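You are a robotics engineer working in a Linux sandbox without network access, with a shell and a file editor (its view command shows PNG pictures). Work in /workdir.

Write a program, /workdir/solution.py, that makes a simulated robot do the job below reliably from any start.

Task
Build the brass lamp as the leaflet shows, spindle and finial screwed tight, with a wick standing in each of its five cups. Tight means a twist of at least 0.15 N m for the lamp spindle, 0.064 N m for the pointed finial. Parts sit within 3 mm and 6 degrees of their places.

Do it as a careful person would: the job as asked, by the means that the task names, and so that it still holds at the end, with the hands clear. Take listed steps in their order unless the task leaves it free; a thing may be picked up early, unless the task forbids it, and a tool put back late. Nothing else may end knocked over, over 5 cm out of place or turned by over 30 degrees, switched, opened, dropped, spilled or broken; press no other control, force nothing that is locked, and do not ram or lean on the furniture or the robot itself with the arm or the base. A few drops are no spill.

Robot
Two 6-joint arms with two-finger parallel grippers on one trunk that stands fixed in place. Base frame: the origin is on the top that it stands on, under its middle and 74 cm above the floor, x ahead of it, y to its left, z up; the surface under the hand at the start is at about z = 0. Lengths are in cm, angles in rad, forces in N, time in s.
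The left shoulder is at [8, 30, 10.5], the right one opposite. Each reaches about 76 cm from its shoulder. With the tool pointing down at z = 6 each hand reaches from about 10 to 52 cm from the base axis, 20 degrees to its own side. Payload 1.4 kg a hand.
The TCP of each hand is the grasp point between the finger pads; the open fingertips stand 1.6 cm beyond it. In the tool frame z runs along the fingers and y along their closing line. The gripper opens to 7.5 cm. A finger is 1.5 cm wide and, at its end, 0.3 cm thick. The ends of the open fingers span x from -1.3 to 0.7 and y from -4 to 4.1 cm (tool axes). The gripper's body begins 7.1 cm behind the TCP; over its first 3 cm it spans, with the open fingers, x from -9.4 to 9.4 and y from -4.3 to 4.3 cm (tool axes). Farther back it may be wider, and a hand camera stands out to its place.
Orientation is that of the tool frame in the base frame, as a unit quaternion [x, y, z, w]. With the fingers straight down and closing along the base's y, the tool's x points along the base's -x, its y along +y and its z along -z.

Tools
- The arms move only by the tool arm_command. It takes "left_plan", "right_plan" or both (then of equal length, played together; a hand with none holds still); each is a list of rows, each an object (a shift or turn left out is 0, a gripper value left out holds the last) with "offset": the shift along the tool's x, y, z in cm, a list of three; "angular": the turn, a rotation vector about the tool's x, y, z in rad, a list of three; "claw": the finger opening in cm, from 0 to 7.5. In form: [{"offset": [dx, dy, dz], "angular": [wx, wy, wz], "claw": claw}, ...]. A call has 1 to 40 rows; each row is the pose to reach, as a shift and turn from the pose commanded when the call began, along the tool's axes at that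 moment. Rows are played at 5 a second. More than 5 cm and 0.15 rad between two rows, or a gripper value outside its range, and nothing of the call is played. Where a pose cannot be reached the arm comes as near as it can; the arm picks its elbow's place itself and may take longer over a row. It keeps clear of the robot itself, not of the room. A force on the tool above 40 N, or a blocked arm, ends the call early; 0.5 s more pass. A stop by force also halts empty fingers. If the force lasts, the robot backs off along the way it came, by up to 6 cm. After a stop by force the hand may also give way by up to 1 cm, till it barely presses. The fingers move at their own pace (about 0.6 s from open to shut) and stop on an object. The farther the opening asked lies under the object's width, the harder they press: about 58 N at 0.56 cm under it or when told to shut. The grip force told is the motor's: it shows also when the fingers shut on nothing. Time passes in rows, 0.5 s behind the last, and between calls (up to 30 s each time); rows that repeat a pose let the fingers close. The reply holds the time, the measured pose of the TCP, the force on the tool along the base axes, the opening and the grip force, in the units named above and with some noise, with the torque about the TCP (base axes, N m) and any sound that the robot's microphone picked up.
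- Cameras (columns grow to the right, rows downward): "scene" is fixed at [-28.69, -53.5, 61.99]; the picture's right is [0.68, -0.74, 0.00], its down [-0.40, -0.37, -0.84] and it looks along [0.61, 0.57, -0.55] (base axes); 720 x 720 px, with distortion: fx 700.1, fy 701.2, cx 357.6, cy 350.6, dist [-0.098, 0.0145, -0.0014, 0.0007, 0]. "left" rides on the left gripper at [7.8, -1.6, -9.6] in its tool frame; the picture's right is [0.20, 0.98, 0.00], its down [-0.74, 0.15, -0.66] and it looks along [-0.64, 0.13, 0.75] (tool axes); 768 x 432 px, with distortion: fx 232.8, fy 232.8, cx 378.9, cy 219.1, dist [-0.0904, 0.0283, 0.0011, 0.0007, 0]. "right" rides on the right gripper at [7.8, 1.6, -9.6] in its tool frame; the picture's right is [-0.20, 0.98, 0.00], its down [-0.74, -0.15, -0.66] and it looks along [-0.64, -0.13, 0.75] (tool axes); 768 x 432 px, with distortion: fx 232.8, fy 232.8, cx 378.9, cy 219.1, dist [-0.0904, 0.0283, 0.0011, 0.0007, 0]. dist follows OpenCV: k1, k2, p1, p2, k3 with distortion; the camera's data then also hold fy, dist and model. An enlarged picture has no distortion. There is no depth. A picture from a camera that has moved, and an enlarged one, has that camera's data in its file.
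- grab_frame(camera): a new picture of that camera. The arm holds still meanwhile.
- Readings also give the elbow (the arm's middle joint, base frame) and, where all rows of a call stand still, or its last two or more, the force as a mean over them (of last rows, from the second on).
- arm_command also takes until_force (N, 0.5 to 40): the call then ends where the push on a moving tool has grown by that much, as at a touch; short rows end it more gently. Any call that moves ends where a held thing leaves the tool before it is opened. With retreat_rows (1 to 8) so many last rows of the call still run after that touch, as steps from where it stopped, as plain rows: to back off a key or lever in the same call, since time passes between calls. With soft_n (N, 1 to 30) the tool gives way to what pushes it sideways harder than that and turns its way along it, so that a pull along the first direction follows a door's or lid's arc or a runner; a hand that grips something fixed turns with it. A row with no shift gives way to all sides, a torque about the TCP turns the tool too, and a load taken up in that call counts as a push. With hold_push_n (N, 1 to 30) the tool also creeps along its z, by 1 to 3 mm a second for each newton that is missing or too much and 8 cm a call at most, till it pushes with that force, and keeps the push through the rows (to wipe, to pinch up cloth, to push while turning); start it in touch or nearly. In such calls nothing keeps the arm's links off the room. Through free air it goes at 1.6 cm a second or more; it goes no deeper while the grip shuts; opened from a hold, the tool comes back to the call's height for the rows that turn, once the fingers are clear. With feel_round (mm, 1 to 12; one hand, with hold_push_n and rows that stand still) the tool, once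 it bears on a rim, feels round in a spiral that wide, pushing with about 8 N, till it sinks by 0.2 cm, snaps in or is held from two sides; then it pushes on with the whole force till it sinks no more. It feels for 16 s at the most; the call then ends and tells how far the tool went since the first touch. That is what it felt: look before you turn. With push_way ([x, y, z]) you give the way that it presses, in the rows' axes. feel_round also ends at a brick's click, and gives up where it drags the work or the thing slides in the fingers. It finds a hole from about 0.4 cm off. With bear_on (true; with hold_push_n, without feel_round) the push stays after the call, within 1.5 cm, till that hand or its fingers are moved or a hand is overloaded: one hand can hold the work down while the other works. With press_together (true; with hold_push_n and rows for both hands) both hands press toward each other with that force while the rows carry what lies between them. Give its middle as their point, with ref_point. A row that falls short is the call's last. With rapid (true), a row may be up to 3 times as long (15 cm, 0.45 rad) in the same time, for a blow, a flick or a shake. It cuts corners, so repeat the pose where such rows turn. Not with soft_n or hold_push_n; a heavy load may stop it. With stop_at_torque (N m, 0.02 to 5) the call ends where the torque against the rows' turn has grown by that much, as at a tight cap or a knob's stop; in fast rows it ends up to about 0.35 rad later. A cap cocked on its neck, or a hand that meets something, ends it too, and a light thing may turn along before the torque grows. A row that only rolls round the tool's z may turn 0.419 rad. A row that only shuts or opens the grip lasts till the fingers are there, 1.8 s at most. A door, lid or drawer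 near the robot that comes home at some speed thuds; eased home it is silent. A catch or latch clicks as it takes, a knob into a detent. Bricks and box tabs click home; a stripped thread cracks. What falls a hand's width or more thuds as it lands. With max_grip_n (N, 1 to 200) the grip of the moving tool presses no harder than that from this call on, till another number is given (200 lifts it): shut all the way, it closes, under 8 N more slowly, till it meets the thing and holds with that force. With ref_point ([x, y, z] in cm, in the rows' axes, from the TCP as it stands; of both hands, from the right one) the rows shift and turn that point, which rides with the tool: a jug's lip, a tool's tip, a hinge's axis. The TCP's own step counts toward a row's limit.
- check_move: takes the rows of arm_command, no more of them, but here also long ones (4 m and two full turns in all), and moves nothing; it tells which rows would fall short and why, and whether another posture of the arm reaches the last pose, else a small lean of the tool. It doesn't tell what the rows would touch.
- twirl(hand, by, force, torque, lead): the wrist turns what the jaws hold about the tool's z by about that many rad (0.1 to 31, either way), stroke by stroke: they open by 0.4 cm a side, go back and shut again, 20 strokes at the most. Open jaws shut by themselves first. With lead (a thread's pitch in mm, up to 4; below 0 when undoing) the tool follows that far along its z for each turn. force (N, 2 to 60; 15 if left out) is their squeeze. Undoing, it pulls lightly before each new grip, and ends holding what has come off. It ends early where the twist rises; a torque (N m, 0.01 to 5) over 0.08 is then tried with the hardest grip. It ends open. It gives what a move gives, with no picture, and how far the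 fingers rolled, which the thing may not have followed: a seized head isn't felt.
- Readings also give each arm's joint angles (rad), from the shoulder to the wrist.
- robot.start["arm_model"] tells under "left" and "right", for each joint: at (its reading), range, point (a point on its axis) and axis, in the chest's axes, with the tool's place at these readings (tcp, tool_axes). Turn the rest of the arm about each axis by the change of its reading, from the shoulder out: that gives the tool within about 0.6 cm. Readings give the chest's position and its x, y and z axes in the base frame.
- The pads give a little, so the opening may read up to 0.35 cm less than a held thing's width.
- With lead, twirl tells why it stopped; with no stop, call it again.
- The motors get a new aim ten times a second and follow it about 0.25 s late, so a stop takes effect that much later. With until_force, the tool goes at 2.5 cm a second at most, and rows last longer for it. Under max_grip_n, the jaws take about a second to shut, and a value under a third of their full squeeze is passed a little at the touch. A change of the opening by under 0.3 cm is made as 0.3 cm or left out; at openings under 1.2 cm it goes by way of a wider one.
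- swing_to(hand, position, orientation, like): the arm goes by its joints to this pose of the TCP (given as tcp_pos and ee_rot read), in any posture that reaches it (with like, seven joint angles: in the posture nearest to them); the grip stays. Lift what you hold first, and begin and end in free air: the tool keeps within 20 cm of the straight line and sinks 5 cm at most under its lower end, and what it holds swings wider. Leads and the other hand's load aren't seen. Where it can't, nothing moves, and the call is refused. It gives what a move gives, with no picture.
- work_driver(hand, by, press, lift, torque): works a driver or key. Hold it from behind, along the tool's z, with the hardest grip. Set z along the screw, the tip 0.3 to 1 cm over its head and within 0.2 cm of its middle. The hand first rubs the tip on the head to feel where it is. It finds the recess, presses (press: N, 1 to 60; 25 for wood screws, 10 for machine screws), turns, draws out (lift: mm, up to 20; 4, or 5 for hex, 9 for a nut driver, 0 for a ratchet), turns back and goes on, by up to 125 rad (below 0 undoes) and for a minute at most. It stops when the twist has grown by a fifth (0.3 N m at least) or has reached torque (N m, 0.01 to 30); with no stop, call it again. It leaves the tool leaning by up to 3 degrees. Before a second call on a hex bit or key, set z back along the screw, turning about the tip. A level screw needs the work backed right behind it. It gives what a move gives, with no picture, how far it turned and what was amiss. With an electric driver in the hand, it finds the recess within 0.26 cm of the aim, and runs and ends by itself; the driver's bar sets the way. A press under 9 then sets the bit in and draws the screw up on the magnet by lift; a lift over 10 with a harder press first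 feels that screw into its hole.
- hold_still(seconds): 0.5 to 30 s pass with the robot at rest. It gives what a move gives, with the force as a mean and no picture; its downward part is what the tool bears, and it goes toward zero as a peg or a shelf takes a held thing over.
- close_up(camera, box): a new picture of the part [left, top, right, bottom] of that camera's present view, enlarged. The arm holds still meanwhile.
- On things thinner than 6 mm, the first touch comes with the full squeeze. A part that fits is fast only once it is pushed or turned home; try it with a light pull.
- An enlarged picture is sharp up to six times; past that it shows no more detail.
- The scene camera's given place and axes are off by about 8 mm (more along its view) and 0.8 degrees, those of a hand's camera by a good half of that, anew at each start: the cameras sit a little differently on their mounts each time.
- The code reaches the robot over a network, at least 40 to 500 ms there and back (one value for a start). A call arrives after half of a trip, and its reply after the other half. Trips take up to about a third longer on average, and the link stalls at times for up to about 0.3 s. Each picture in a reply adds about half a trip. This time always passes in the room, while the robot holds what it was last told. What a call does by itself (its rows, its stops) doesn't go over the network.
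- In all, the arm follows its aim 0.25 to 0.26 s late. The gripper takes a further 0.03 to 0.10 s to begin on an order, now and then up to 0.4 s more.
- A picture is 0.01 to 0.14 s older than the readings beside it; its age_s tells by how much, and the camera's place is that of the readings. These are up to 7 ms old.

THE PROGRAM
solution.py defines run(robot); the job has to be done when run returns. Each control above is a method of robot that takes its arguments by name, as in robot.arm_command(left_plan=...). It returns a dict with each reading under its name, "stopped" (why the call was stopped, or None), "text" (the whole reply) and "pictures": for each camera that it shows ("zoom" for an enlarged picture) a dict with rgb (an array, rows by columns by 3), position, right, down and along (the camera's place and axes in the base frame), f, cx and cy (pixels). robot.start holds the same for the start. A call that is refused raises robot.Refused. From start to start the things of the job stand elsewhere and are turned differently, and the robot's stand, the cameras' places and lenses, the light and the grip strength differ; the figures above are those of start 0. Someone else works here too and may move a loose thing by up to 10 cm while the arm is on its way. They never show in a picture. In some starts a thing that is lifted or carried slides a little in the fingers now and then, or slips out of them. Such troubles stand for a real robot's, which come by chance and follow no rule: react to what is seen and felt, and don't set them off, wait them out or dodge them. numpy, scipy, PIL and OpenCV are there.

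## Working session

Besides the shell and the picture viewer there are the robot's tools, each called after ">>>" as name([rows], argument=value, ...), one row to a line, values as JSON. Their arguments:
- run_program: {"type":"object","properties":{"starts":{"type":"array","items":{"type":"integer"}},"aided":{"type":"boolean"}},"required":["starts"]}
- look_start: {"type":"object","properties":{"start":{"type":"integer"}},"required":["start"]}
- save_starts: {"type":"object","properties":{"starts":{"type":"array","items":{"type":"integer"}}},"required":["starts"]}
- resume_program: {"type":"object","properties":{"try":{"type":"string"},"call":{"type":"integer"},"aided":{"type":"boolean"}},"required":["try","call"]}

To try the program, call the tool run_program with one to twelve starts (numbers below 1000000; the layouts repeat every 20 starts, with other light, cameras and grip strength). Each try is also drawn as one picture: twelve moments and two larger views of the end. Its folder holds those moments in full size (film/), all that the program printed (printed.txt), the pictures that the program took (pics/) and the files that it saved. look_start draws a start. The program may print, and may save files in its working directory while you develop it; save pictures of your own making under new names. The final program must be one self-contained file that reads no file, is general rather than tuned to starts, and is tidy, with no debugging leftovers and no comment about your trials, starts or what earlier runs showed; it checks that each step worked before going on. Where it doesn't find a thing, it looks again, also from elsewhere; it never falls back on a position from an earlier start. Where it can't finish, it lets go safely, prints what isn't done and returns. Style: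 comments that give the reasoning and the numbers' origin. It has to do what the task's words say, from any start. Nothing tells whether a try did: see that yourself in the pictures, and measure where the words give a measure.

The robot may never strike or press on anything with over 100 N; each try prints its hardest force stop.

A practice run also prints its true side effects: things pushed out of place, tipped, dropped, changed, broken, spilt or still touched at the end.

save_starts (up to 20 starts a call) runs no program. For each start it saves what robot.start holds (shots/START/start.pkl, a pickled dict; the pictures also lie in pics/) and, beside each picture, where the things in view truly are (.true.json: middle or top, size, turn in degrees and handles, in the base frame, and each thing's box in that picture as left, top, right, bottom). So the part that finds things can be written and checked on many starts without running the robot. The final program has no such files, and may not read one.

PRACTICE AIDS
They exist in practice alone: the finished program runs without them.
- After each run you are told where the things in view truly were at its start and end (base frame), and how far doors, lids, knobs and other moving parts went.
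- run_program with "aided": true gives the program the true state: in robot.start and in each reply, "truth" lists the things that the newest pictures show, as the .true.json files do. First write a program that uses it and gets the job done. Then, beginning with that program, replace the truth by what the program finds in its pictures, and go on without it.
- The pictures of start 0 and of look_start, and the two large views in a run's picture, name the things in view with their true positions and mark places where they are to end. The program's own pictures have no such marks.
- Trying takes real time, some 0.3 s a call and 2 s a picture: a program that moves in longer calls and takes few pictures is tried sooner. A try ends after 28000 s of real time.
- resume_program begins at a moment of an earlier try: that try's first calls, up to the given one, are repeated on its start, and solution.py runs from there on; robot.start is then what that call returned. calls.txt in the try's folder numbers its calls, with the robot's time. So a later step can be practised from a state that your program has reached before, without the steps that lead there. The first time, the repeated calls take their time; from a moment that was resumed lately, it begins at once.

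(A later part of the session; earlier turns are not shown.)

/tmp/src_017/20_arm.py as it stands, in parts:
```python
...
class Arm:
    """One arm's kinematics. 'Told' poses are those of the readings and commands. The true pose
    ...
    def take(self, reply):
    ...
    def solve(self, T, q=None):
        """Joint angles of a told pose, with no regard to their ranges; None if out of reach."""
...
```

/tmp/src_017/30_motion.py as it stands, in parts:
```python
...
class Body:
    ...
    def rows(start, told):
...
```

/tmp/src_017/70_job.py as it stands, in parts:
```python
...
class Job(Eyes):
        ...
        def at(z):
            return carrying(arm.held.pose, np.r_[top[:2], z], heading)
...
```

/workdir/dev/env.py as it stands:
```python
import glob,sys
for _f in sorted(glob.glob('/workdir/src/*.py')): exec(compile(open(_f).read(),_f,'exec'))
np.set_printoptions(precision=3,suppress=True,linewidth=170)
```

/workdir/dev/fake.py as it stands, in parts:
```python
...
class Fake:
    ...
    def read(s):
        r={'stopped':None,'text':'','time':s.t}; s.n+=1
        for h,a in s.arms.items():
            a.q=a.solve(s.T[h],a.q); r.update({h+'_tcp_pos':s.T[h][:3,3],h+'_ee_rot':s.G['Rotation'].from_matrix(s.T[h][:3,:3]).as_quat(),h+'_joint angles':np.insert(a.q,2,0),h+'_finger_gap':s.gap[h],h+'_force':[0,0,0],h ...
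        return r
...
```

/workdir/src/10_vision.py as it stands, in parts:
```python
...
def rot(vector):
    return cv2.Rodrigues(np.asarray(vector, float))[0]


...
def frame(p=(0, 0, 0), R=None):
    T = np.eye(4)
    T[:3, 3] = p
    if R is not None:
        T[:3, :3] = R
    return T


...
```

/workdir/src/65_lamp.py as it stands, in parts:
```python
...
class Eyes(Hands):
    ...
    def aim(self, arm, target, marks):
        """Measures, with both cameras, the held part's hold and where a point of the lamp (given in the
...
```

```bash
cd /workdir; sed -n '/grasp lamp spindle/,$p' runs/017_start27/notes.txt | grep -v -e near -e creep -e ' place ' | sed 's/  */ /g' | cut -c1-170 | awk '/ lamp lamp/{sub(/\[[^]]*\]/,"");} {print}' | head -150
```

```text
421 566s grasp lamp spindle [58.97 46. ]
433 581s hold lamp spindle [ 0.32 -0. -0.27 0. 0.01 -0. 0.01] [0.97] [118] 2.44
436 585s hold lamp spindle [-0.01 -0. 0.01 0. -0. -0. -0. ] [0.97] [118] 2.44
439 587s lamp lamp spindle  [0.97 1. 0.97 0.81] [115 101 63 102]
446 594s lamp lamp spindle  [0.94 1. 1. 0.76] [102 78 67 102]
446 594s off [ 0.05 -0.13 0.24] 0.79
452 600s lamp lamp spindle  [0.92 1. 0.98 0.71] [101 83 64 102]
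452 600s off [-0.02 -0.1 0.3 ] 0.77
458 606s lamp lamp spindle  [0.95 1. 1. 0.83] [ 98 86 70 102]
458 606s off [ 0.01 -0.01 0.3 ] 0.54
459 608s sink [ 0.06 -0.02 0.2 ] [-0.4 -0.1 -0.9]
460 609s sink [-0.05 0.02 0.04] [ 0.2 -0.6 -1.3]
461 610s sink [0. 0.1 0.09] [-0.1 -1.4 -2.1]
463 610s lamp lamp spindle  [0.97 0.99 0.95 0.69] [ 94 140 65 139]
463 610s entered [0.02 0.05 1.36]
463 610s BLOCKED lamp spindle
465 613s hold lamp spindle [ 0.04 0. -0.07 0. -0.01 -0. 0.01] [0.92] [117] 2.44
468 615s lamp lamp spindle  [0.96 1. 0.99 0.8 ] [117 99 70 102]
472 618s lamp lamp spindle  [0.96 1. 1. 0.73] [101 103 65 102]
472 618s off [-0.12 0.01 0.42] 0.68
478 624s lamp lamp spindle  [0.95 1. 1. 0.73] [102 103 68 102]
478 624s off [0.04 0. 0.48] 0.51
479 625s sink [0.02 0.06 0.15] [ 0.3 -1.2 -3.4]
480 627s sink [-0.09 0.03 -0.03] [ 0.9 -0.7 -1.6]
481 628s sink [ 0.04 -0.01 0.01] [-0.8 -2.7 -1.1]
482 629s sink [ 0.08 -0.08 0.21] [-3.5 -4.6 2.8]
484 629s lamp lamp spindle  [0.99 0.98 1. 0.67] [ 92 142 61 136]
484 629s entered [ 0.06 -0. 1.2 ]
484 629s BLOCKED lamp spindle
486 632s hold lamp spindle [ 0.04 0.01 -0.07 0. -0.01 -0. -0. ] [0.96] [118] 2.44
489 633s lamp lamp spindle  [0.96 1. 1. 0.82] [118 103 68 102]
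495 639s lamp lamp spindle  [0.92 1. 1. 0.8 ] [106 103 68 102]
495 639s off [ 0.03 -0.05 0.46] 0.28
496 641s sink [-0.07 0.16 -0.12] [-0.8 -1.1 -1.9]
497 642s sink [ 0.16 -0.07 0.15] [-1.7 -0.2 -2.2]
498 644s sink [-0.05 0.04 0.18] [-0.8 -2.3 1.1]
499 645s sink [0.13 0.09 0.18] [-3. -4.6 3.5]
501 645s lamp lamp spindle  [0.98 0.98 1. 0.67] [ 92 144 67 136]
501 645s entered [0.1 0.08 1.26]
501 645s BLOCKED lamp spindle
503 648s hold lamp spindle [ 0.05 0.01 -0.07 0. 0. -0. 0.01] [0.94] [117] 2.44
503 648s TROUBLE the lamp spindle does not go onto its thread
507 654s DOWN lamp spindle [ 32.89 -30. 2.59] 46.00 4.81
511 662s search [ 32.89 -30. ] ['lamp spindle']
524 679s round ghee wick 0.90
524 679s round ghee wick 0.90
524 679s spots [([8.0, -61.6], 2.8), ([12.8, -61.6], 2.8), ([23.6, -61.8], 2.6), ([17.7, -61.8], 2.5), ([29.6, 6.1], 1.8), ([25.2, -6.2], 1.3), ([30.2, 8.7], 1.3), ([33.6
524 679s FOUND lamp spindle [ 32.93 -29.91 2.52] 0.28
528 689s grasp lamp spindle [ 0.18 42. ]
537 699s hold lamp spindle [ 0.03 -0. 0.05 -0.01 0.02 0. -0. ] [0.87] [98] 2.44
540 703s hold lamp spindle [-0.01 0. 0.01 -0. -0.01 0. -0. ] [0.86] [97] 2.44
543 705s lamp lamp spindle  [0.93 1. 0.99 0.78] [ 81 99 78 103]
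548 709s lamp lamp spindle  [0.91 1. 0.99 0.78] [ 76 83 79 102]
548 709s off [0. 0.03 0.4 ] 0.41
549 711s sink [-0.04 -0.06 -0.07] [-0.8 -0.9 -1.7]
550 712s sink [ 0.12 -0.05 0.03] [-0.5 -1.2 -2.7]
551 714s sink [ 0. 0.07 -0.03] [-1.1 -1.9 -2.4]
552 715s sink [-0.07 -0.07 -0.02] [-2.4 -1.4 -0.8]
553 717s sink [-0.04 0.04 0.23] [-3.6 -5.4 0.9]
554 718s sink [-0.05 0.02 0.22] [-4.4 -4.9 4.9]
556 718s lamp lamp spindle  [0.88 0.96 0.98 0.65] [ 69 132 53 127]
556 718s entered [ 0.01 -0.09 0.63]
561 726s lamp lamp spindle  [0.93 0. 0. 0.98 0.99 0. 0.35 0.65] [ 79 0 0 103 114 0 17 124]
561 726s seated lamp spindle (array([25.11, -0.23, 17.81]), array([-0.02, -0.03, 0.74]), 0.4113135877547479)
561 726s sweep [ 46. 120.38 -5.67]
566 731s lamp lamp spindle  [0.99 0. 0.38 0.98 1. 0. 0.35 0.66] [116 0 13 124 111 0 17 124]
569 734s lamp lamp spindle  [0.9 0. 0.43 0.97 0.93 0. 0.35 0.66] [117 0 14 118 74 0 17 124]
574 748s stroke 7.00 [ 0.11 -0.07 0.1 ] [-0.1 -2. -0.4] 0.03 2.44
578 763s stroke 7.00 [ 0.11 -0.05 0.01] [ 0.8 -3. -2.8] -0.02 2.44
582 777s stroke 7.00 [ 0.07 -0.07 -0.05] [0.4 0.3 0.4] 0.04 2.45
586 792s stroke 7.00 [ 0.11 -0.1 -0.04] [0. 1.5 3.4] 0.01 2.44
590 806s stroke 7.00 [ 0.16 -0.09 0.01] [ 0.3 -2. -0.1] 0.01 2.44
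595 822s stroke 7.00 [ 0.02 -0.08 0.04] [-1. -3.4 -2.5] 0.01 2.45
597 823s lamp lamp spindle  [0.97 0. 0.29 0.66] [ 38 0 17 120]
597 823s gap 0.47 (array([25.14, -0.42, 17.15]), array([-0.01, -0. , 0.43]), 0.2917258307117168)
600 836s stroke 7.00 [ 0. -0.04 -0.03] [ 2.2 -2.3 -5. ] 0.01 2.44
604 851s stroke 7.00 [ 0.07 -0.05 -0.02] [ 0.4 -2.4 -2.5] 0.01 2.44
608 865s stroke 7.00 [ 0.05 -0.11 -0.07] [ 0.5 -0.3 -1. ] 0.03 2.45
614 882s stroke 7.00 [ 0.01 -0.01 0.08] [ 2.4 -1.8 -3.5] 0.07 2.44
618 897s stroke 7.00 [ 0.03 -0.05 -0.06] [ 0.9 -1.7 -1.8] 0.00 2.44
622 911s stroke 7.00 [ 0.01 -0.07 -0.01] [2.5 0.8 0.8] 0.04 2.45
624 912s lamp lamp spindle  [1. 0. 0.19 0.67] [ 35 0 16 119]
624 912s gap 0.17 (array([25.14, -0.42, 16.86]), array([-0.01, 0.01, 0.14]), 0.1904820230266923)
627 926s stroke 7.00 [-0.04 -0.05 -0.05] [-0.5 -2.5 0.4] 0.07 2.45
632 941s stroke 7.00 [ 0.01 -0.03 0.03] [ 2.7 -1.2 -3.9] -0.04 2.44
636 956s stroke 7.00 [-0.03 -0.05 -0.07] [ 0.1 -2. -3.1] 0.02 2.45
638 957s lamp lamp spindle  [0.97 0. 0.24 0.68] [ 34 0 17 119]
638 957s gap 0.00 (array([25.14, -0.43, 16.72]), array([-0., 0., -0.]), 0.4529025806083907)
641 970s stroke 18 [-0.05 -0.08 -0.1 ] [0.4 0.4 0.9] 0.00 2.42
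645 985s stroke 18 [ 0.06 -0.07 -0.1 ] [ 1.7 -1.7 -1. ] -0.01 2.45
649 999s stroke 18 [ 0. -0.01 -0.01] [ 0.9 -3.4 0.3] 0.17 2.45
654 1010s stroke 24 [0.12 0.01 0.1 ] [-0.7 -1.8 0.2] 0.11 2.44
659 1019s stroke 24 [0.04 0.02 0.08] [ 2.7 1.6 -0.4] 0.11 2.41
663 1027s stroke 28 [0.16 0.14 0.16] [ 1.7 1. -0.2] 0.14 2.39
668 1037s stroke 28 [0.05 0.05 0.1 ] [ 1. -0.3 0.6] 0.12 2.39
672 1045s stroke 34 [ 0.06 -0.06 0.12] [-0.8 0.3 3.5] -0.03 2.42
676 1052s stroke 34 [ 0.05 -0.06 0.05] [-0.8 -3.1 0.5] 0.04 2.44
681 1062s stroke 42 [-0.04 -0.04 0.05] [ 0. -4.2 0.1] 0.27 2.44
686 1071s stroke 42 [-0.15 -0.18 -0.06] [1.5 0.4 2.5] 0.21 2.42
687 1072s TROUBLE the lamp spindle does not get tight
691 1076s lamp lamp spindle  [0.94 0. 0.28 0.94 1. 0. 0.53 0.66] [ 94 0 18 111 90 0 19 129]
691 1076s seated lamp spindle (array([24.79, -0.41, 17. ]), array([-0.01, -0.05, 0.02]), 0.3642845710049696)
691 1076s sweep [ 46. 120.68 -5.37]
696 1080s lamp lamp spindle  [0.96 0. 0.56 0.93 1. 0. 0.52 0.63] [ 96 0 17 121 90 0 21 129]
699 1083s lamp lamp spindle  [0.81 0. 0.67 0.96 0.97 0. 0.42 0.64] [ 99 0 16 123 56 0 19 126]
703 1098s stroke 7.00 [0.17 0.01 0.08] [ 1.1 -2. -0.2] 0.00 2.45
707 1112s stroke 7.00 [0.24 0.01 0.09] [ 0.6 -2.5 -0.7] 0.06 2.45
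709 1113s lamp lamp spindle  [0.97 0. 0.47 0.62] [ 34 0 19 122]
709 1113s gap 0.00 (array([24.89, -0.66, 16.61]), array([-0.02, 0. , -0.1 ]), 0.47881298131116196)
712 1127s stroke 18 [0.18 0. 0.07] [-0.1 -2.5 -0.3] 0.08 2.41
716 1142s stroke 18 [0.31 0.03 0.09] [ 1.4 -1.7 0.4] 0.07 2.44
720 1156s stroke 18 [ 0.32 -0.01 0.05] [ 2.3 0.4 -1.2] 0.05 2.44
725 1173s stroke 18 [0.16 0.01 0.14] [0.8 0.6 0.1] 0.02 2.42
729 1188s stroke 18 [0.29 0.02 0.13] [ 3.6 -0.6 -1.3] 0.01 2.44
734 1204s stroke 18 [ 0.1 -0.02 0.04] [ 0.6 0.8 -0.2] 0.04 2.42
738 1219s stroke 18 [ 0.28 -0.01 0.01] [ 1.3 -0.1 -0.4] 0.09 2.44
743 1235s stroke 18 [0.11 0.02 0.2 ] [ 2.2 -1.7 -0.6] 0.03 2.42
747 1250s stroke 18 [ 0.29 -0.01 0.08] [ 2.3 -1.3 -3.7] 0.01 2.44
751 1265s stroke 18 [0.27 0.01 0.04] [ 2.8 -0.9 1.3] 0.03 2.44
755 1280s stroke 18 [0.38 0.03 0. ] [ 2.6 -1.4 0. ] 0.03 2.42
759 1294s stroke 18 [0.26 0.02 0.03] [2. 1. 0.1] 0.11 2.44
765 1306s stroke 24 [-0.11 0.09 0.08] [ 1.4 -0.4 1.1] 0.19 2.42
770 1316s stroke 24 [-0.09 0.09 0.06] [ 2.2 -2.1 0.2] 0.29 2.42
774 1323s stroke 28 [-0.03 0.14 -0.05] [-1. -2.5 0.4] 0.25 2.42
778 1331s stroke 28 [-0.06 0.16 0.06] [ 0.3 -4.1 2.3] 0.27 2.41
779 1332s tight lamp spindle 0.03 [np.float64(0.22), np.float64(0.24000000000000002)]
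782 1335s lamp lamp spindle  [0.96 0. 0.33 1. 1. 0. 0.58 0.62] [101 0 21 132 90 0 26 132]
782 1335s seated lamp spindle (array([24.77, -0.46, 16.97]), array([-0.02, -0.04, -0. ]), 0.12653601581280816)
782 1335s watch
789 1346s grasp pointed finial [29.25 46. ]
799 1358s hold pointed finial [ 0.15 -0.01 -0. 0. -0. -0. 0. ] [1.] [97] 2.44
802 1362s hold pointed finial [-0.01 0. 0.01 -0. -0. 0. 0. ] [1.] [97] 2.44
805 1364s lamp pointed finial [-0.01 -0. 0.03 -0. 0.01 0. 0.01 0.03 -0.15 0.07 0.01 -0.08 -0.05 0.08] [0.99 0.91 0.96 1. ] [97 55 78 84]
811 1370s lamp pointed finial [-0.01 -0. 0. -0. -0. 0. -0. 0.04 0. 0.05 -0.01 0.01 -0.08 0.05] [1. 0.73 1. 1. ] [96 60 74 87]
811 1370s off [-0.01 0.02 0.4 ] 0.23
812 1372s sink [-0.06 -0.02 0.01] [-0.6 0.1 -2.3]
813 1373s sink [-0.04 0.13 -0.03] [-0.5 -1.5 -2.4]
814 1374s sink [ 0.01 -0.01 0.06] [ 0.2 -0.6 -1.8]
815 1376s sink [ 0.06 -0.08 0.12] [-1.6 -1.8 4.9]
816 1377s sink [0.01 0.02 0.19] [-4.4 -6. 3.3]
818 1377s lamp pointed finial [ 0.04 0. -0.04 -0. -0.02 -0. 0.01 -0.01 0.06 -0.08 -0.02 0.01 -0.05 -0.07] [1. 0.7 0.98 1. ] [89 45 61 76]
818 1377s entered [-0.02 -0.02 0.57]
823 1384s lamp pointed finial [-0. 0. -0. 0.01 0.01 -0.09 -0.02 0.05 -0. -0.15 0.02 0.06] [0.97 0. 0.92 1. 0. 1. ] [119 0 36 120 0 52]
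823 1384s seated pointed finial (array([24.74, -0.53, 21.05]), array([-0. , 0. , 0.6]), 0.5101510264492993)
823 1384s sweep [ 46. 117.71 -2.61]
823 1384s watch
831 1393s lamp pointed finial [-0. 0.05 0.04 -0. -0. 0.12 -0.03 -0. 0.06 -0. 0.19 0.32] [0.97 0. 0.87 1. 0. 1. ] [119 0 31 119 0 50]
834 1396s lamp pointed finial [-0.01 0.02 0.07 -0. -0. -0.07 0.1 -0.03 0.02 -0.03 0.22 0.33] [0.97 0. 0.91 0.97 0. 1. ] [119 0 32 99 0 50]
838 1409s stroke 7.00 [ 0.12 -0.07 -0.05] [ 0.7 -3. 0.5] -0.02 2.46
842 1423s stroke 7.00 [ 0.1 -0.06 -0.05] [ 1.2 -2.6 -3.3] 0.03 2.44
```

```bash
cd /workdir; cat > dev/ent.py <<'E'
import re,sys,glob,numpy as np
np.set_printoptions(precision=2,suppress=True,linewidth=220)
def vec(s): return [np.array(v.split(),float) for v in re.findall(r'\[([^\]]*)\]',s)]
for d in sorted(glob.glob(f'/workdir/runs/{sys.argv[1]}_start*')):
    L=open(d+'/notes.txt').read().split('\n'); creep=np.zeros(3); name=''
    for i,l in enumerate(L):
        w=l.split()
        if len(w)<3: continue
        if w[2]=='grasp': name=w[3]
        if w[2]=='creep': creep=vec(l)[0]
        if w[2]=='off' and i+1<len(L) and L[i+1].split()[2:3]==['sink']:
            p=vec(l)[0]+creep; k=i+1; S=[]
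            while L[k].split()[2:3]==['sink']: S.append(vec(L[k])); k+=1
            nxt=' '.join(L[k:k+5]); res='BLOCK' if 'BLOCKED' in nxt else 'STOP' if 'STOP' in nxt else 'ok'
            h=[x for x in L[k:k+4] if ' hold ' in x]; sw=vec(h[0])[0][4] if h else 0
            P=p[:2]+np.cumsum([s[0][:2] for s in S],0)
            print(d[-2:],w[0],name[:5].ljust(5),res.ljust(5),'z0 %.2f'%p[2],'r %.2f:'%np.hypot(*p[:2]),np.hypot(*P.T),'lag',np.array([s[0][2] for s in S]),'fz',np.array([s[1][2] for s in S]).round(0),'swing %.2f'%sw)
E
python3 dev/ent.py 017 | sed 's/  */ /g'
```

```text
21 137 drip ok z0 0.31 r 0.05: [0.05 0.07 0.11 0.04] lag [-0.01 0.06 -0.1 0.08] fz [-2. -3. -4. -3.] swing 0.00
21 176 bell ok z0 0.51 r 0.04: [0.07 0.1 0.09 0.1 ] lag [-0.14 0. 0.08 0.12] fz [-0. -2. -4. -4.] swing 0.04
21 207 vase ok z0 0.49 r 0.07: [0.1 0.07 0.12 0.18] lag [ 0.12 -0.09 0.07 -0.06] fz [-3. -3. -1. 0.] swing 0.00
21 239 flute BLOCK z0 0.42 r 0.07: [0.06 0.11 0.08] lag [-0.05 0.25 0.14] fz [-2. 2. 6.] swing 0.02
21 254 flute ok z0 0.46 r 0.09: [0.02 0.11 0.07 0.1 ] lag [-0.16 0.12 -0.08 0.03] fz [-2. -1. -1. -1.] swing -0.01
21 292 wide ok z0 0.46 r 0.07: [0.19 0.1 0.12 0.11] lag [ 0.04 0.03 -0.1 -0.01] fz [-4. -0. -3. -4.] swing -0.00
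21 327 lotus ok z0 0.54 r 0.06: [0.19 0.14 0.05 0.08] lag [-0.01 0.05 0.04 -0.02] fz [ 0. -0. -2. -3.] swing -0.01
21 375 five- ok z0 0.35 r 0.03: [0.29 0.11 0.1 0.08] lag [ 0.15 -0.08 -0.02 0.03] fz [-4. -5. -2. -4.] swing -0.00
21 415 lamp ok z0 0.46 r 0.08: [0.04 0.06 0.07 0.1 0.07 0.06] lag [0.05 0.07 0.03 0.03 0.01 0.24] fz [-3. -2. -2. -3. -1. 2.] swing 0.00
21 625 point ok z0 0.37 r 0.08: [0.26 0.07 0.05 0.1 0.1 ] lag [ 0.08 -0.21 0.2 0.16 0.2 ] fz [-2. -5. 1. 0. 4.] swing 0.00
21 830 ghee ok z0 0.51 r 0.16: [0.11 0.13 0.16] lag [0.02 0.03 0.06] fz [-1. 1. 0.] swing 0.00
22 136 drip BLOCK z0 0.28 r 0.22: [0.21 0.28 0.3 0.51] lag [ 0.09 -0.04 0.19 0.11] fz [-2. -0. 2. 1.] swing 0.25
22 151 drip BLOCK z0 0.48 r 0.21: [0.19 0.22 0.33 0.52] lag [ 0.02 -0.02 0.28 0.29] fz [-2. -1. 1. 2.] swing 0.06
22 165 drip BLOCK z0 0.55 r 0.15: [0.21 0.19 0.32] lag [ 0.07 -0.07 0.33] fz [-2. -2. 2.] swing -0.00
23 134 drip ok z0 0.34 r 0.10: [0.14 0.08 0.05 0.11] lag [-0.02 0.04 -0.07 -0.04] fz [-2. -1. -3. -3.] swing 0.00
23 246 bell BLOCK z0 0.40 r 0.12: [0.22 0.26 0.77] lag [0.1 0.15 0.19] fz [-4. -0. -3.] swing 0.18
23 260 bell STOP z0 0.49 r 0.06: [0.07 0.11 0.33 0.28] lag [-0. 0.05 0.2 -0.12] fz [-2. -2. 0. -2.] swing 0.14
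23 305 vase ok z0 0.51 r 0.05: [0.08 0.04 0.11 0.05] lag [ 0.08 -0.09 0.07 -0.04] fz [-3. -3. -4. -3.] swing 0.01
23 352 flute BLOCK z0 0.42 r 0.12: [0.16 0.26 0.4 ] lag [0.06 0.19 0.24] fz [-2. 1. 2.] swing 0.04
23 369 flute STOP z0 0.44 r 0.12: [0.24 0.19 0.38 0.43] lag [ 0.02 0.07 0.15 -0.01] fz [-1. 0. -1. -1.] swing 0.04
24 144 drip BLOCK z0 0.42 r 0.14: [0.21 0.18 0.16] lag [0.08 0.02 0.28] fz [-4. -3. 4.] swing 0.02
24 162 drip BLOCK z0 0.33 r 0.11: [0.19 0.15 0.21] lag [-0.01 0.24 0.2 ] fz [-1. 4. 6.] swing 0.04
24 176 drip ok z0 0.41 r 0.09: [0.09 0.02 0.1 0.07] lag [-0.2 -0.01 0.13 0.02] fz [-2. -3. -2. -4.] swing 0.00
24 211 bell ok z0 0.45 r 0.10: [0.11 0.12 0.1 0.12] lag [ 0.1 -0.06 0.06 -0.11] fz [-3. -3. -2. -3.] swing 0.01
24 246 vase ok z0 0.45 r 0.10: [0.1 0.06 0.08 0.13] lag [-0.04 0.12 -0.06 -0.01] fz [-3. -1. -4. -3.] swing 0.05
24 287 flute ok z0 0.40 r 0.13: [0.03 0.08 0.06 0.13] lag [-0.06 0.2 -0.27 0. ] fz [-1. 3. -1. -2.] swing 0.08
24 331 wide ok z0 0.26 r 0.05: [0.03 0.09 0.13 0.07] lag [ 0.22 0.08 -0.05 0.02] fz [-2. -3. -3. -3.] swing -0.01
24 369 lotus ok z0 0.39 r 0.03: [0.12 0.11 0.11 0.09] lag [ 0.08 -0.04 -0. 0.02] fz [-1. -2. -3. 0.] swing 0.03
24 406 five- ok z0 0.46 r 0.08: [0.11 0.12 0.08 0.09] lag [-0.03 0. 0.05 0. ] fz [-4. -5. -4. -4.] swing -0.00
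24 446 lamp BLOCK z0 0.43 r 0.06: [0.16 0.21 0.2 0.23] lag [ 0.09 -0. 0.19 0.18] fz [-2. 3. 6. 7.] swing 0.00
24 466 lamp BLOCK z0 0.38 r 0.02: [0.06 0.12 0.11 0.12] lag [0.02 0.04 0.2 0.19] fz [-2. -2. 1. 4.] swing 0.00
24 484 lamp BLOCK z0 0.47 r 0.09: [0.11 0.16 0.16 0.15] lag [ 0.02 -0.05 0.21 0.21] fz [-4. -2. 3. 5.] swing 0.00
24 546 lamp ok z0 0.37 r 0.15: [0.06 0.06 0.15 0.1 0.04 0.03] lag [-0.1 0.08 -0.01 -0.03 0.2 0.21] fz [-0. -2. -3. -0. -0. 7.] swing 0.00
25 150 drip ok z0 0.40 r 0.10: [0.14 0.14 0.1 0.14] lag [ 0.05 -0.03 -0.01 -0.09] fz [-4. -1. -2. -3.] swing -0.00
25 183 bell BLOCK z0 0.45 r 0.08: [0.08 0.2 0.39] lag [0.08 0.08 0.31] fz [-3. -3. -1.] swing 0.07
25 198 bell ok z0 0.47 r 0.13: [0.14 0.18 0.11 0.13] lag [ 0.07 0.09 -0.01 -0.08] fz [-3. -3. -2. -2.] swing 0.01
25 236 vase ok z0 0.44 r 0.05: [0.14 0.05 0.11 0.08] lag [ 0.08 0.02 0.01 -0.1 ] fz [-2. -4. -4. -4.] swing 0.01
25 270 flute ok z0 0.48 r 0.09: [0.11 0.14 0.12 0.09] lag [ 0.06 0.02 0.04 -0.09] fz [-3. -0. -3. 0.] swing 0.11
25 311 wide BLOCK z0 0.51 r 0.06: [0.17 0.24] lag [0.26 0.05] fz [-3. -4.] swing -0.01
25 325 wide ok z0 0.53 r 0.06: [0.04 0.05 0.1 0.13] lag [-0.08 0.01 0.11 -0.02] fz [-2. -4. -3. -1.] swing -0.00
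25 360 lotus ok z0 0.51 r 0.07: [0.12 0.08 0.14 0.1 ] lag [-0.12 0.15 -0. -0.13] fz [-0. -2. -3. -3.] swing -0.04
25 400 five- ok z0 0.35 r 0.10: [0.26 0.09 0.1 0.09] lag [ 0.27 -0.27 0.16 0.02] fz [-4. -3. -4. -3.] swing -0.00
25 438 lamp BLOCK z0 0.48 r 0.04: [0.21 0.11 0.29 0.52] lag [-0.1 0.15 0.23 0.24] fz [-3. 1. 2. 4.] swing 0.00
25 456 lamp ok z0 0.49 r 0.11: [0.04 0.11 0.1 0.11 0.07 0.03] lag [-0.05 0.05 0.02 0.17 0.01 0.22] fz [-2. -1. -2. -0. 1. 7.] swing 0.00
25 1125 point ok z0 0.40 r 0.05: [0.06 0.02 0.07 0.03 0.09] lag [-0.02 -0.16 0.2 0.18 0.2 ] fz [-0. -3. 3. 3. 7.] swing 0.00
27 136 drip ok z0 0.39 r 0.11: [0.1 0.02 0.04 0.04] lag [ 0.12 -0.15 0.04 0.13] fz [-1. -2. -4. -2.] swing 0.00
27 180 bell ok z0 0.49 r 0.13: [0.2 0.03 0.14 0.09] lag [ 0.08 -0.08 0.08 -0.03] fz [-2. -3. -2. -2.] swing -0.01
27 214 vase ok z0 0.36 r 0.11: [0.18 0.15 0.1 0.11] lag [ 0.07 0.02 0.01 -0.06] fz [-3. 1. -2. -2.] swing 0.02
27 249 flute BLOCK z0 0.47 r 0.11: [0.35 0.35 0.39] lag [0.18 0. 0.31] fz [-2. 3. 4.] swing -0.00
27 267 flute BLOCK z0 0.46 r 0.14: [0.2 0.25 0.75] lag [-0.1 0.27 0.25] fz [-2. 2. 7.] swing 0.12
27 281 flute ok z0 0.42 r 0.13: [0.18 0.13 0.16 0.16] lag [-0.07 -0.23 0.14 0.01] fz [-1. -2. -1. -2.] swing -0.01
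27 335 wide ok z0 0.49 r 0.13: [0.33 0.25 0.19 0.1 ] lag [ 0.18 -0.02 -0.08 -0.04] fz [-4. -0. -2. -3.] swing 0.14
27 368 lotus ok z0 0.48 r 0.07: [0.05 0.06 0.09 0.11] lag [-0.02 0. -0.01 0.11] fz [ 1. -2. -1. -1.] swing 0.03
27 404 five- ok z0 0.51 r 0.08: [0.08 0.12 0.17 0.03] lag [ 0.11 -0.03 -0.03 0.11] fz [-3. -3. -2. -4.] swing -0.00
27 458 lamp BLOCK z0 0.36 r 0.04: [0.04 0.04 0.14] lag [0.2 0.04 0.09] fz [-1. -1. -2.] swing 0.00
27 478 lamp BLOCK z0 0.55 r 0.08: [0.15 0.18 0.16 0.11] lag [ 0.15 -0.03 0.01 0.21] fz [-3. -2. -1. 3.] swing 0.00
27 495 lamp BLOCK z0 0.53 r 0.01: [0.18 0.13 0.15 0.29] lag [-0.12 0.15 0.18 0.18] fz [-2. -2. 1. 4.] swing 0.00
27 548 lamp ok z0 0.46 r 0.06: [0.05 0.09 0.07 0.05 0.04 0.09] lag [-0.07 0.03 -0.03 -0.02 0.23 0.22] fz [-2. -3. -2. -1. 1. 5.] swing 0.00
27 811 point ok z0 0.50 r 0.08: [0.1 0.22 0.21 0.11 0.12] lag [ 0.01 -0.03 0.06 0.12 0.19] fz [-2. -2. -2. 5. 3.] swing 0.00
27 1048 ghee ok z0 0.47 r 0.07: [0.22 0.18 0.15] lag [-0.02 -0.08 0.12] fz [-2. -1. 0.] swing 0.00
27 1090 ghee ok z0 0.57 r 0.14: [0.11 0.12 0.13] lag [ 0.05 -0.11 -0.03] fz [-2. -1. -2.] swing 0.00
27 1126 ghee ok z0 0.17 r 0.02: [0.05 0.09 0.16] lag [ 0.18 -0.05 -0.01] fz [ 0. -1. 0.] swing 0.00
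27 1164 ghee ok z0 0.53 r 0.03: [0.07 0.12 0.08] lag [-0.03 -0.05 0.07] fz [ 0. -1. 1.] swing 0.00
27 1195 ghee ok z0 0.44 r 0.04: [0.1 0.09 0.03] lag [ 0.08 -0.11 0.05] fz [ 1. -2. -1.] swing 0.00
```

```bash
cd /workdir; export OMP_NUM_THREADS=1; cat > dev/jt.py <<'E'
exec(open('/workdir/dev/env.py').read())
import pickle
def trace(run):
    st=pickle.load(open(f'/workdir/runs/{run}/start.pkl','rb')); L=pickle.load(open(f'/workdir/runs/{run}/log.pkl','rb'))
    A={s:Arm(s,st) for s in('left','right')}; out=[]
    for a in A.values(): a.cmd=a.at.copy()
    for i,(nm,k,r,p) in enumerate(L):
        if 'left_tcp_pos' not in r: continue
        for s,a in A.items():
            q0=a.q.copy(); a.take(r); rows=k.get(s+'_plan') if nm=='arm_command' else None
            if rows and 'offset' in rows[0]:
                Ts=[a.aim@frame(x['offset'],rot(x['angular'])) for x in rows]; c0=a.cmd
                if len(rows)<=8: Q=np.array([a.solve(T,c0) for T in Ts])
                else: 
                    q=c0
                    for T in Ts[::3]: q=a.solve(T,q)
                    Q=np.array([a.solve(T,q) for T in Ts[-3:]])
                a.aim=Ts[-1]; a.cmd=Q[-1]
                if r['stopped'] or 'out of reach' in r['text']: a.aim=a.told.copy(); a.cmd=a.q
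                out.append(dict(i=i+1,side=s,n=len(rows),c0=c0,Q=Q,q0=q0,q=a.q.copy(),f=a.force,z=a.told[2,3]))
    return out
if __name__=='__main__':
    np.set_printoptions(precision=1,suppress=True,linewidth=220,floatmode='fixed',sign=' ')
    for o in trace(sys.argv[1]):
        if int(sys.argv[2])<=o['i']<=int(sys.argv[3]):
            print(o['i'],o['side'][0],o['n'],'dc',(o['Q'][-1]-o['c0'])[:4]*1e3,'dq',(o['q']-o['q0'])[:5]*1e3,'e',(o['Q'][-1]-o['q'])[:5]*1e3)
E
python3 dev/jt.py 017_start27 240 285 | sed 's/  */ /g'; python3 dev/jt.py 017_start27 437 500 | sed 's/  */ /g'
```

```text
240 l 8 dc [-14.2 -21.2 90.8 -72.6] dq [-20.3 -25.4 97.7 -62.3 -27.1] e [ 0.9 2.8 -3.4 -15.8 -4.0]
243 l 4 dc [ 6.0 92.2 -107.7 97.4] dq [ 8.8 95.7 -114.3 87.7 3.1] e [-1.9 -0.7 3.2 -6.0 -4.1]
244 l 4 dc [-2.7 -6.4 18.0 0.0] dq [-0.7 -1.6 19.6 -1.1 1.2] e [-3.9 -5.5 1.7 -5.0 -5.2]
245 l 4 dc [-1.3 -5.5 -0.5 -0.0] dq [ -2.9 -11.4 5.0 -1.2 -2.2] e [-2.4 0.4 -3.8 -3.8 -3.0]
246 l 4 dc [ 0.4 5.2 -4.3 -0.0] dq [ 0.6 0.6 -0.3 0.0 -0.2] e [-2.5 5.0 -7.8 -3.8 -2.8]
247 l 4 dc [-0.1 4.5 -4.0 0.0] dq [ 0.1 0.8 -0.8 -0.1 0.1] e [ -2.7 8.7 -11.1 -3.7 -2.9]
250 l 5 dc [ 0.0 6.5 3.2 0.0] dq [ 1.0 14.3 -9.7 1.0 2.6] e [-3.8 1.0 1.8 -4.7 -5.4]
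251 l 5 dc [-0.0 6.7 3.0 -0.0] dq [ 0.8 7.5 1.6 1.9 -0.7] e [-4.6 0.2 3.2 -6.7 -4.7]
252 l 5 dc [ 0.0 6.9 2.9 -0.0] dq [-2.4 -2.5 5.5 -7.5 -0.8] e [-2.2 9.6 0.6 0.9 -3.9]
253 l 8 dc [ -1.0 19.6 -103.8 84.5] dq [ 1.9 30.2 -104.9 89.1 0.5] e [-5.1 -1.0 1.7 -3.8 -5.1]
255 l 4 dc [ 12.0 19.2 -17.3 32.4] dq [ 5.6 18.9 -18.6 37.0 23.7] e [ 1.3 -0.8 3.0 -8.4 -2.8]
258 l 4 dc [ 5.3 -13.0 41.7 -37.8] dq [ 4.1 -10.7 40.9 -26.5 -3.5] e [ 2.4 -3.0 3.8 -19.8 -1.2]
259 l 4 dc [-0.0 10.2 -8.7 -0.1] dq [ 2.1 5.5 -5.0 -0.5 1.2] e [ 0.3 1.7 0.1 -19.3 -2.4]
260 l 4 dc [-1.8 4.3 -3.4 0.0] dq [-3.3 0.2 2.8 -3.2 -1.3] e [ 1.8 5.8 -6.0 -16.0 -1.1]
261 l 4 dc [ 1.0 1.7 -2.8 0.0] dq [ 2.0 0.9 -0.6 -0.1 0.6] e [ 0.8 6.6 -8.3 -16.0 -1.7]
262 l 4 dc [-0.7 0.8 -2.2 0.0] dq [-1.6 3.5 -6.4 1.0 0.5] e [ 1.7 4.0 -4.1 -16.9 -2.2]
265 l 4 dc [ 3.0 0.5 1.5 0.0] dq [ 2.9 -0.5 2.1 -2.4 -1.4] e [ 1.9 4.9 -4.6 -14.5 -0.8]
268 l 5 dc [ 0.0 6.7 3.2 0.0] dq [ 3.1 6.7 7.4 -4.7 1.3] e [-1.2 4.9 -8.8 -9.7 -2.1]
269 l 5 dc [-0.0 6.9 3.0 -0.0] dq [-2.4 5.1 -3.4 1.1 0.3] e [ 1.1 6.6 -2.3 -10.8 -2.4]
270 l 5 dc [ 0.0 7.0 2.9 -0.0] dq [ 2.0 5.5 2.3 -20.1 -0.1] e [-0.8 8.1 -1.8 9.3 -2.2]
271 l 8 dc [ -1.0 21.8 -108.8 87.1] dq [ 0.6 28.1 -108.9 99.0 -0.7] e [-2.5 1.8 -1.6 -2.6 -2.1]
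273 l 5 dc [ -14.9 -182.7 270.0 -258.5] dq [ -11.8 -185.1 273.2 -244.7 -23.3] e [ -5.6 4.1 -4.8 -16.5 -3.7]
276 l 4 dc [ -3.1 39.6 -35.1 29.8] dq [ -2.1 37.4 -35.2 18.6 2.2] e [-6.6 6.3 -4.7 -5.3 -2.9]
277 l 4 dc [-0.8 -1.5 12.7 0.0] dq [-0.0 -1.9 10.4 -0.6 1.4] e [-7.3 6.7 -2.4 -4.7 -4.3]
278 l 4 dc [-0.1 -0.0 2.9 0.0] dq [-2.5 -0.6 3.7 -0.2 0.1] e [-5.0 7.3 -3.2 -4.5 -4.4]
279 l 4 dc [ 2.5 0.5 -0.6 -0.0] dq [ 2.1 1.3 0.1 -0.5 -2.7] e [-4.6 6.6 -3.9 -4.0 -1.7]
282 l 5 dc [-0.0 6.2 3.0 0.0] dq [-3.4 8.2 3.0 0.5 2.7] e [-1.2 4.6 -3.8 -4.5 -4.4]
283 l 5 dc [ 0.0 6.4 2.9 -0.0] dq [-0.3 8.8 7.1 -0.9 -2.8] e [-0.9 2.1 -8.1 -3.6 -1.6]
284 l 5 dc [ 0.0 6.5 2.8 -0.0] dq [ 0.5 6.6 -2.7 4.6 2.5] e [-1.4 2.0 -2.7 -8.1 -4.1]
285 l 5 dc [ 0.0 6.6 2.6 -0.0] dq [-1.7 3.9 5.1 -0.3 -2.1] e [ 0.3 4.7 -5.1 -7.9 -2.0]
437 r 8 dc [ -0.6 -22.1 93.7 -75.3] dq [ -5.8 -26.2 101.7 -69.3 -1.5] e [ 3.1 0.2 -5.5 -14.5 -1.0]
440 r 4 dc [ 6.6 2.8 12.5 -21.7] dq [ 7.1 2.3 13.0 -22.4 3.8] e [ 2.6 0.7 -5.9 -13.7 -1.3]
441 r 4 dc [-0.2 3.5 2.2 0.0] dq [ 1.9 8.8 -5.4 1.8 0.8] e [ 0.5 -4.5 1.6 -15.5 -2.1]
442 r 4 dc [-1.7 -3.9 5.8 -0.0] dq [-3.4 -2.4 2.2 -1.7 -0.9] e [ 2.1 -6.1 5.2 -13.8 -1.2]
443 r 4 dc [ 1.3 -2.6 5.2 0.0] dq [ 2.9 -3.1 8.7 2.0 2.2] e [ 0.6 -5.6 1.7 -15.8 -3.5]
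444 r 4 dc [-0.4 2.0 -5.5 -0.0] dq [-1.0 -0.1 -0.3 0.5 -0.8] e [ 1.2 -3.5 -3.4 -16.2 -2.7]
447 r 4 dc [ 3.1 0.7 -4.7 0.0] dq [ 3.8 -3.4 3.4 -4.9 2.7] e [ 0.4 0.6 -11.6 -11.3 -5.4]
448 r 4 dc [ 0.4 0.7 -3.6 -0.0] dq [ -2.1 2.8 -12.1 3.5 -3.3] e [ 2.9 -1.6 -3.1 -14.9 -2.1]
449 r 4 dc [ 0.9 -0.1 5.3 0.0] dq [ 3.1 -1.8 9.7 -0.3 2.4] e [ 0.7 0.1 -7.5 -14.6 -4.5]
450 r 4 dc [-1.0 1.8 -4.2 -0.0] dq [-1.9 2.1 -2.1 1.6 -2.3] e [ 1.7 -0.2 -9.6 -16.3 -2.2]
453 r 4 dc [ 1.0 2.5 -4.6 -0.0] dq [ 0.8 3.3 -9.9 -2.6 1.4] e [ 1.9 -0.9 -4.3 -13.6 -3.6]
454 r 4 dc [ 0.7 -2.8 7.9 0.0] dq [ 1.9 -0.7 7.3 3.0 -0.2] e [ 0.7 -3.1 -3.7 -16.6 -3.4]
455 r 4 dc [-1.0 0.1 -2.3 -0.0] dq [-0.3 0.2 -0.2 -0.0 -0.2] e [ 0.0 -3.1 -5.9 -16.6 -3.2]
456 r 4 dc [-0.8 -0.1 -2.1 0.0] dq [-0.7 -1.9 2.2 -3.5 -1.5] e [ -0.0 -1.3 -10.2 -13.1 -1.6]
459 r 4 dc [ 0.0 4.3 2.4 0.0] dq [-0.8 1.0 0.3 -0.4 2.8] e [ 0.7 2.0 -8.1 -12.7 -4.4]
460 r 4 dc [-0.0 4.4 2.3 -0.0] dq [ 1.0 5.0 0.0 2.1 -1.5] e [ -0.3 1.4 -5.8 -14.8 -3.0]
461 r 4 dc [ 0.0 4.5 2.3 -0.0] dq [ 2.5 4.8 0.6 -2.6 1.8] e [ -2.9 1.1 -4.1 -12.2 -4.8]
464 r 8 dc [ -1.3 13.9 -86.2 72.5] dq [ -9.0 20.0 -89.8 62.5 -5.5] e [ 4.8 -5.0 -0.6 -2.2 -0.2]
466 r 5 dc [ 7.0 -29.3 61.0 -44.4] dq [ 6.6 -32.4 57.8 -29.9 1.1] e [ 5.3 -1.9 2.6 -16.6 4.0]
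469 r 4 dc [ -0.4 -0.1 23.7 -26.2] dq [ 2.3 1.4 22.6 -21.0 6.3] e [ 2.6 -3.4 3.7 -21.9 1.1]
470 r 4 dc [-1.8 5.7 -2.0 -0.0] dq [-2.0 4.1 0.0 -1.2 0.2] e [ 2.8 -1.8 1.7 -20.7 0.9]
473 r 4 dc [-3.1 2.8 -1.9 0.0] dq [-8.0 4.3 0.4 -1.5 -3.0] e [ 7.7 -3.2 -0.6 -19.2 3.9]
474 r 4 dc [ 3.5 -2.0 -1.1 0.0] dq [ 5.3 -0.6 -0.2 -0.9 0.2] e [ 5.9 -4.6 -1.5 -18.3 3.8]
475 r 4 dc [-1.6 -2.2 -0.0 -0.0] dq [ 0.1 -3.8 2.3 -0.0 1.0] e [ 4.2 -3.0 -3.8 -18.3 2.7]
476 r 4 dc [-1.2 1.6 -2.3 -0.0] dq [-0.3 0.8 -3.9 -0.0 -1.2] e [ 3.3 -2.2 -2.1 -18.3 4.0]
479 r 4 dc [ 0.0 4.8 2.7 0.0] dq [ 0.7 5.7 -2.4 1.5 0.6] e [ 2.5 -3.1 2.9 -19.7 3.3]
480 r 4 dc [-0.0 5.0 2.6 -0.0] dq [ 3.9 4.3 4.0 -0.3 2.2] e [ -1.3 -2.4 1.5 -19.4 1.2]
481 r 4 dc [ 0.0 5.1 2.5 -0.0] dq [ 4.2 5.5 2.3 -0.4 9.7] e [ -5.6 -2.8 1.8 -19.0 -8.5]
482 r 4 dc [ 0.0 5.2 2.4 -0.0] dq [-3.7 -1.4 3.5 -2.2 -0.9] e [ -1.9 3.7 0.7 -16.8 -7.6]
485 r 8 dc [ -1.5 16.1 -101.6 85.7] dq [ -6.0 23.0 -101.5 79.9 -6.5] e [ 2.7 -3.2 0.6 -11.0 -2.2]
487 r 4 dc [ 1.0 -42.9 80.1 -72.7] dq [ 5.1 -40.9 81.8 -62.0 -4.5] e [ -1.4 -5.2 -1.1 -21.7 -3.9]
490 r 4 dc [ -4.5 -4.1 17.2 -21.1] dq [ -4.8 -7.7 19.4 -20.6 -4.4] e [ -1.1 -1.6 -3.3 -22.2 -1.2]
491 r 4 dc [-1.5 7.4 -0.7 -0.0] dq [-8.1 4.4 -0.6 -2.1 -5.1] e [ 5.5 1.4 -3.3 -20.1 3.9]
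492 r 4 dc [ 4.2 2.1 1.7 0.0] dq [ 6.4 -0.6 2.4 -3.1 4.9] e [ 3.3 4.2 -4.0 -17.0 -0.9]
493 r 4 dc [ 0.0 0.5 2.3 -0.0] dq [ 0.7 -0.7 3.2 -1.0 -0.4] e [ 2.6 5.3 -5.0 -16.0 -0.6]
496 r 4 dc [ 0.0 4.8 2.7 0.0] dq [ 3.6 13.3 -2.5 2.7 -2.2] e [ -1.0 -3.2 0.2 -18.6 1.6]
497 r 4 dc [-0.0 4.9 2.6 -0.0] dq [-5.7 2.8 1.2 -1.4 -1.7] e [ 4.7 -1.1 1.6 -17.2 3.3]
498 r 4 dc [ 0.0 5.0 2.5 -0.0] dq [ 4.9 1.5 1.1 -0.5 6.1] e [ -0.3 2.3 3.0 -16.8 -2.7]
499 r 4 dc [ 0.0 5.1 2.4 -0.0] dq [-0.8 6.5 -2.5 -2.4 1.4] e [ 0.5 0.9 7.9 -14.4 -4.1]
```

```bash
cd /workdir; export OMP_NUM_THREADS=1; cat > /tmp/c2.py <<'E'
exec(open('/workdir/dev/jt.py').read().split("if __name__")[0])
np.set_printoptions(precision=2,suppress=True,linewidth=220)
for run in ['017_start%d'%n for n in (21,23,24,25,27)]+['016_start3','015_start3']:
    L=pickle.load(open(f'/workdir/runs/{run}/log.pkl','rb')); last=None; J=[];I=[];Z=[]
    for nm,k,r,p in L:
        if 'left_tcp_pos' not in r: continue
        if last is not None:
            for s in('left','right'):
                d=np.array(r[s+'_tcp_pos'])-last[s+'_tcp_pos']; rows=k.get(s+'_plan')
                if not rows: I.append(d)
                elif 'claw' in rows[0] and rows[0]['claw']>5.5: J.append(d)
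        last=r
    T=trace(run); W=np.array([(o['q']-o['q0'])[[0,3,4,5]]*1e3 for o in T if o['n']<=6 and abs(o['Q'][:,0]-o['c0'][0]).max()<3e-4 and abs(o['Q'][:,3]-o['c0'][3]).max()<3e-4])
    print(run,'idle',np.sqrt((np.array(I)**2).mean(0)),'jaws',len(J),np.sqrt((np.array(J)**2).mean(0)) if J else '','uncommanded mrad',len(W),np.median(abs(W),0)*1.48 if len(W) else '')
E
python3 /tmp/c2.py; cat dev/e20.py; sed -n 1,40p runs/016_start3/printed.txt | cut -c1-200
```

```text
017_start21 idle [0.01 0.01 0.01] jaws 9 [0.07 0.06 0.04] uncommanded mrad 66 [1.64 2.55 1.47 1.33]
017_start23 idle [0.01 0.01 0.01] jaws 7 [0.07 0.02 0.04] uncommanded mrad 26 [1.9  3.05 1.85 1.06]
017_start24 idle [0. 0. 0.] jaws 9 [0.04 0.04 0.05] uncommanded mrad 69 [2.07 3.41 1.93 1.23]
017_start25 idle [0. 0. 0.] jaws 7 [0.06 0.05 0.07] uncommanded mrad 64 [2.02 2.27 1.78 1.13]
017_start27 idle [0.   0.   0.01] jaws 9 [0.09 0.1  0.09] uncommanded mrad 88 [2.55 2.11 1.98 1.37]
016_start3 idle [0.01 0.01 0.01] jaws 0  uncommanded mrad 0 
015_start3 idle [0.03 0.02 0.02] jaws 10 [0.12 0.12 0.08] uncommanded mrad 0 
def run(robot):
    b=Body(robot); arms=(b.left,b.right); out=[]
    for a in arms:
        b.follow(a,[a.q,a.joints_for(frame([30,19*a.sign,24],tool_axes(-0.7*a.sign,0.7)))])
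    cmd={a:a.solve(a.aim,a.q) for a in arms}
    def step(d,n,tag,ramp=1):
        plans={}
        for a in arms:
            T=[a.chain(cmd[a]+d*(k+1)/ramp)[0] for k in range(ramp)]
            cmd[a]=cmd[a]+d
            plans[a.side+'_plan']=b.rows(a.aim,T+[T[-1]]*n); a.aim=T[-1]
        b.call('arm_command',**plans)
        out.append((tag,[(cmd[a].copy(),a.solve(a.told,a.q),a.q.copy()) for a in arms]))
    def rest(tag):
        b.call('hold_still',seconds=1.0); out.append((tag,[(cmd[a].copy(),a.solve(a.told,a.q),a.q.copy()) for a in arms]))
    rest('rest'); rest('rest')
    s=np.array([1.5,1.5,1.5,0,0,0])*1e-3
    for sg in [1]*7+[-1]*10+[1]*6: step(sg*s,2,'big')
    rest('rest')
    s=np.array([0,0,0,4,4,4])*1e-3
    for sg in [1]*8+[-1]*10: step(sg*s,2,'wrist')
    rest('rest')
    rng=np.random.default_rng(0)
    for k in range(14):
        step(np.r_[rng.normal(0,0.012,3),0,0,0],2,'rand',2); rest('rest')
    import pickle; pickle.dump(out,open('out.pkl','wb'))
calls 77 sim 111 real 62 cpu 1
```

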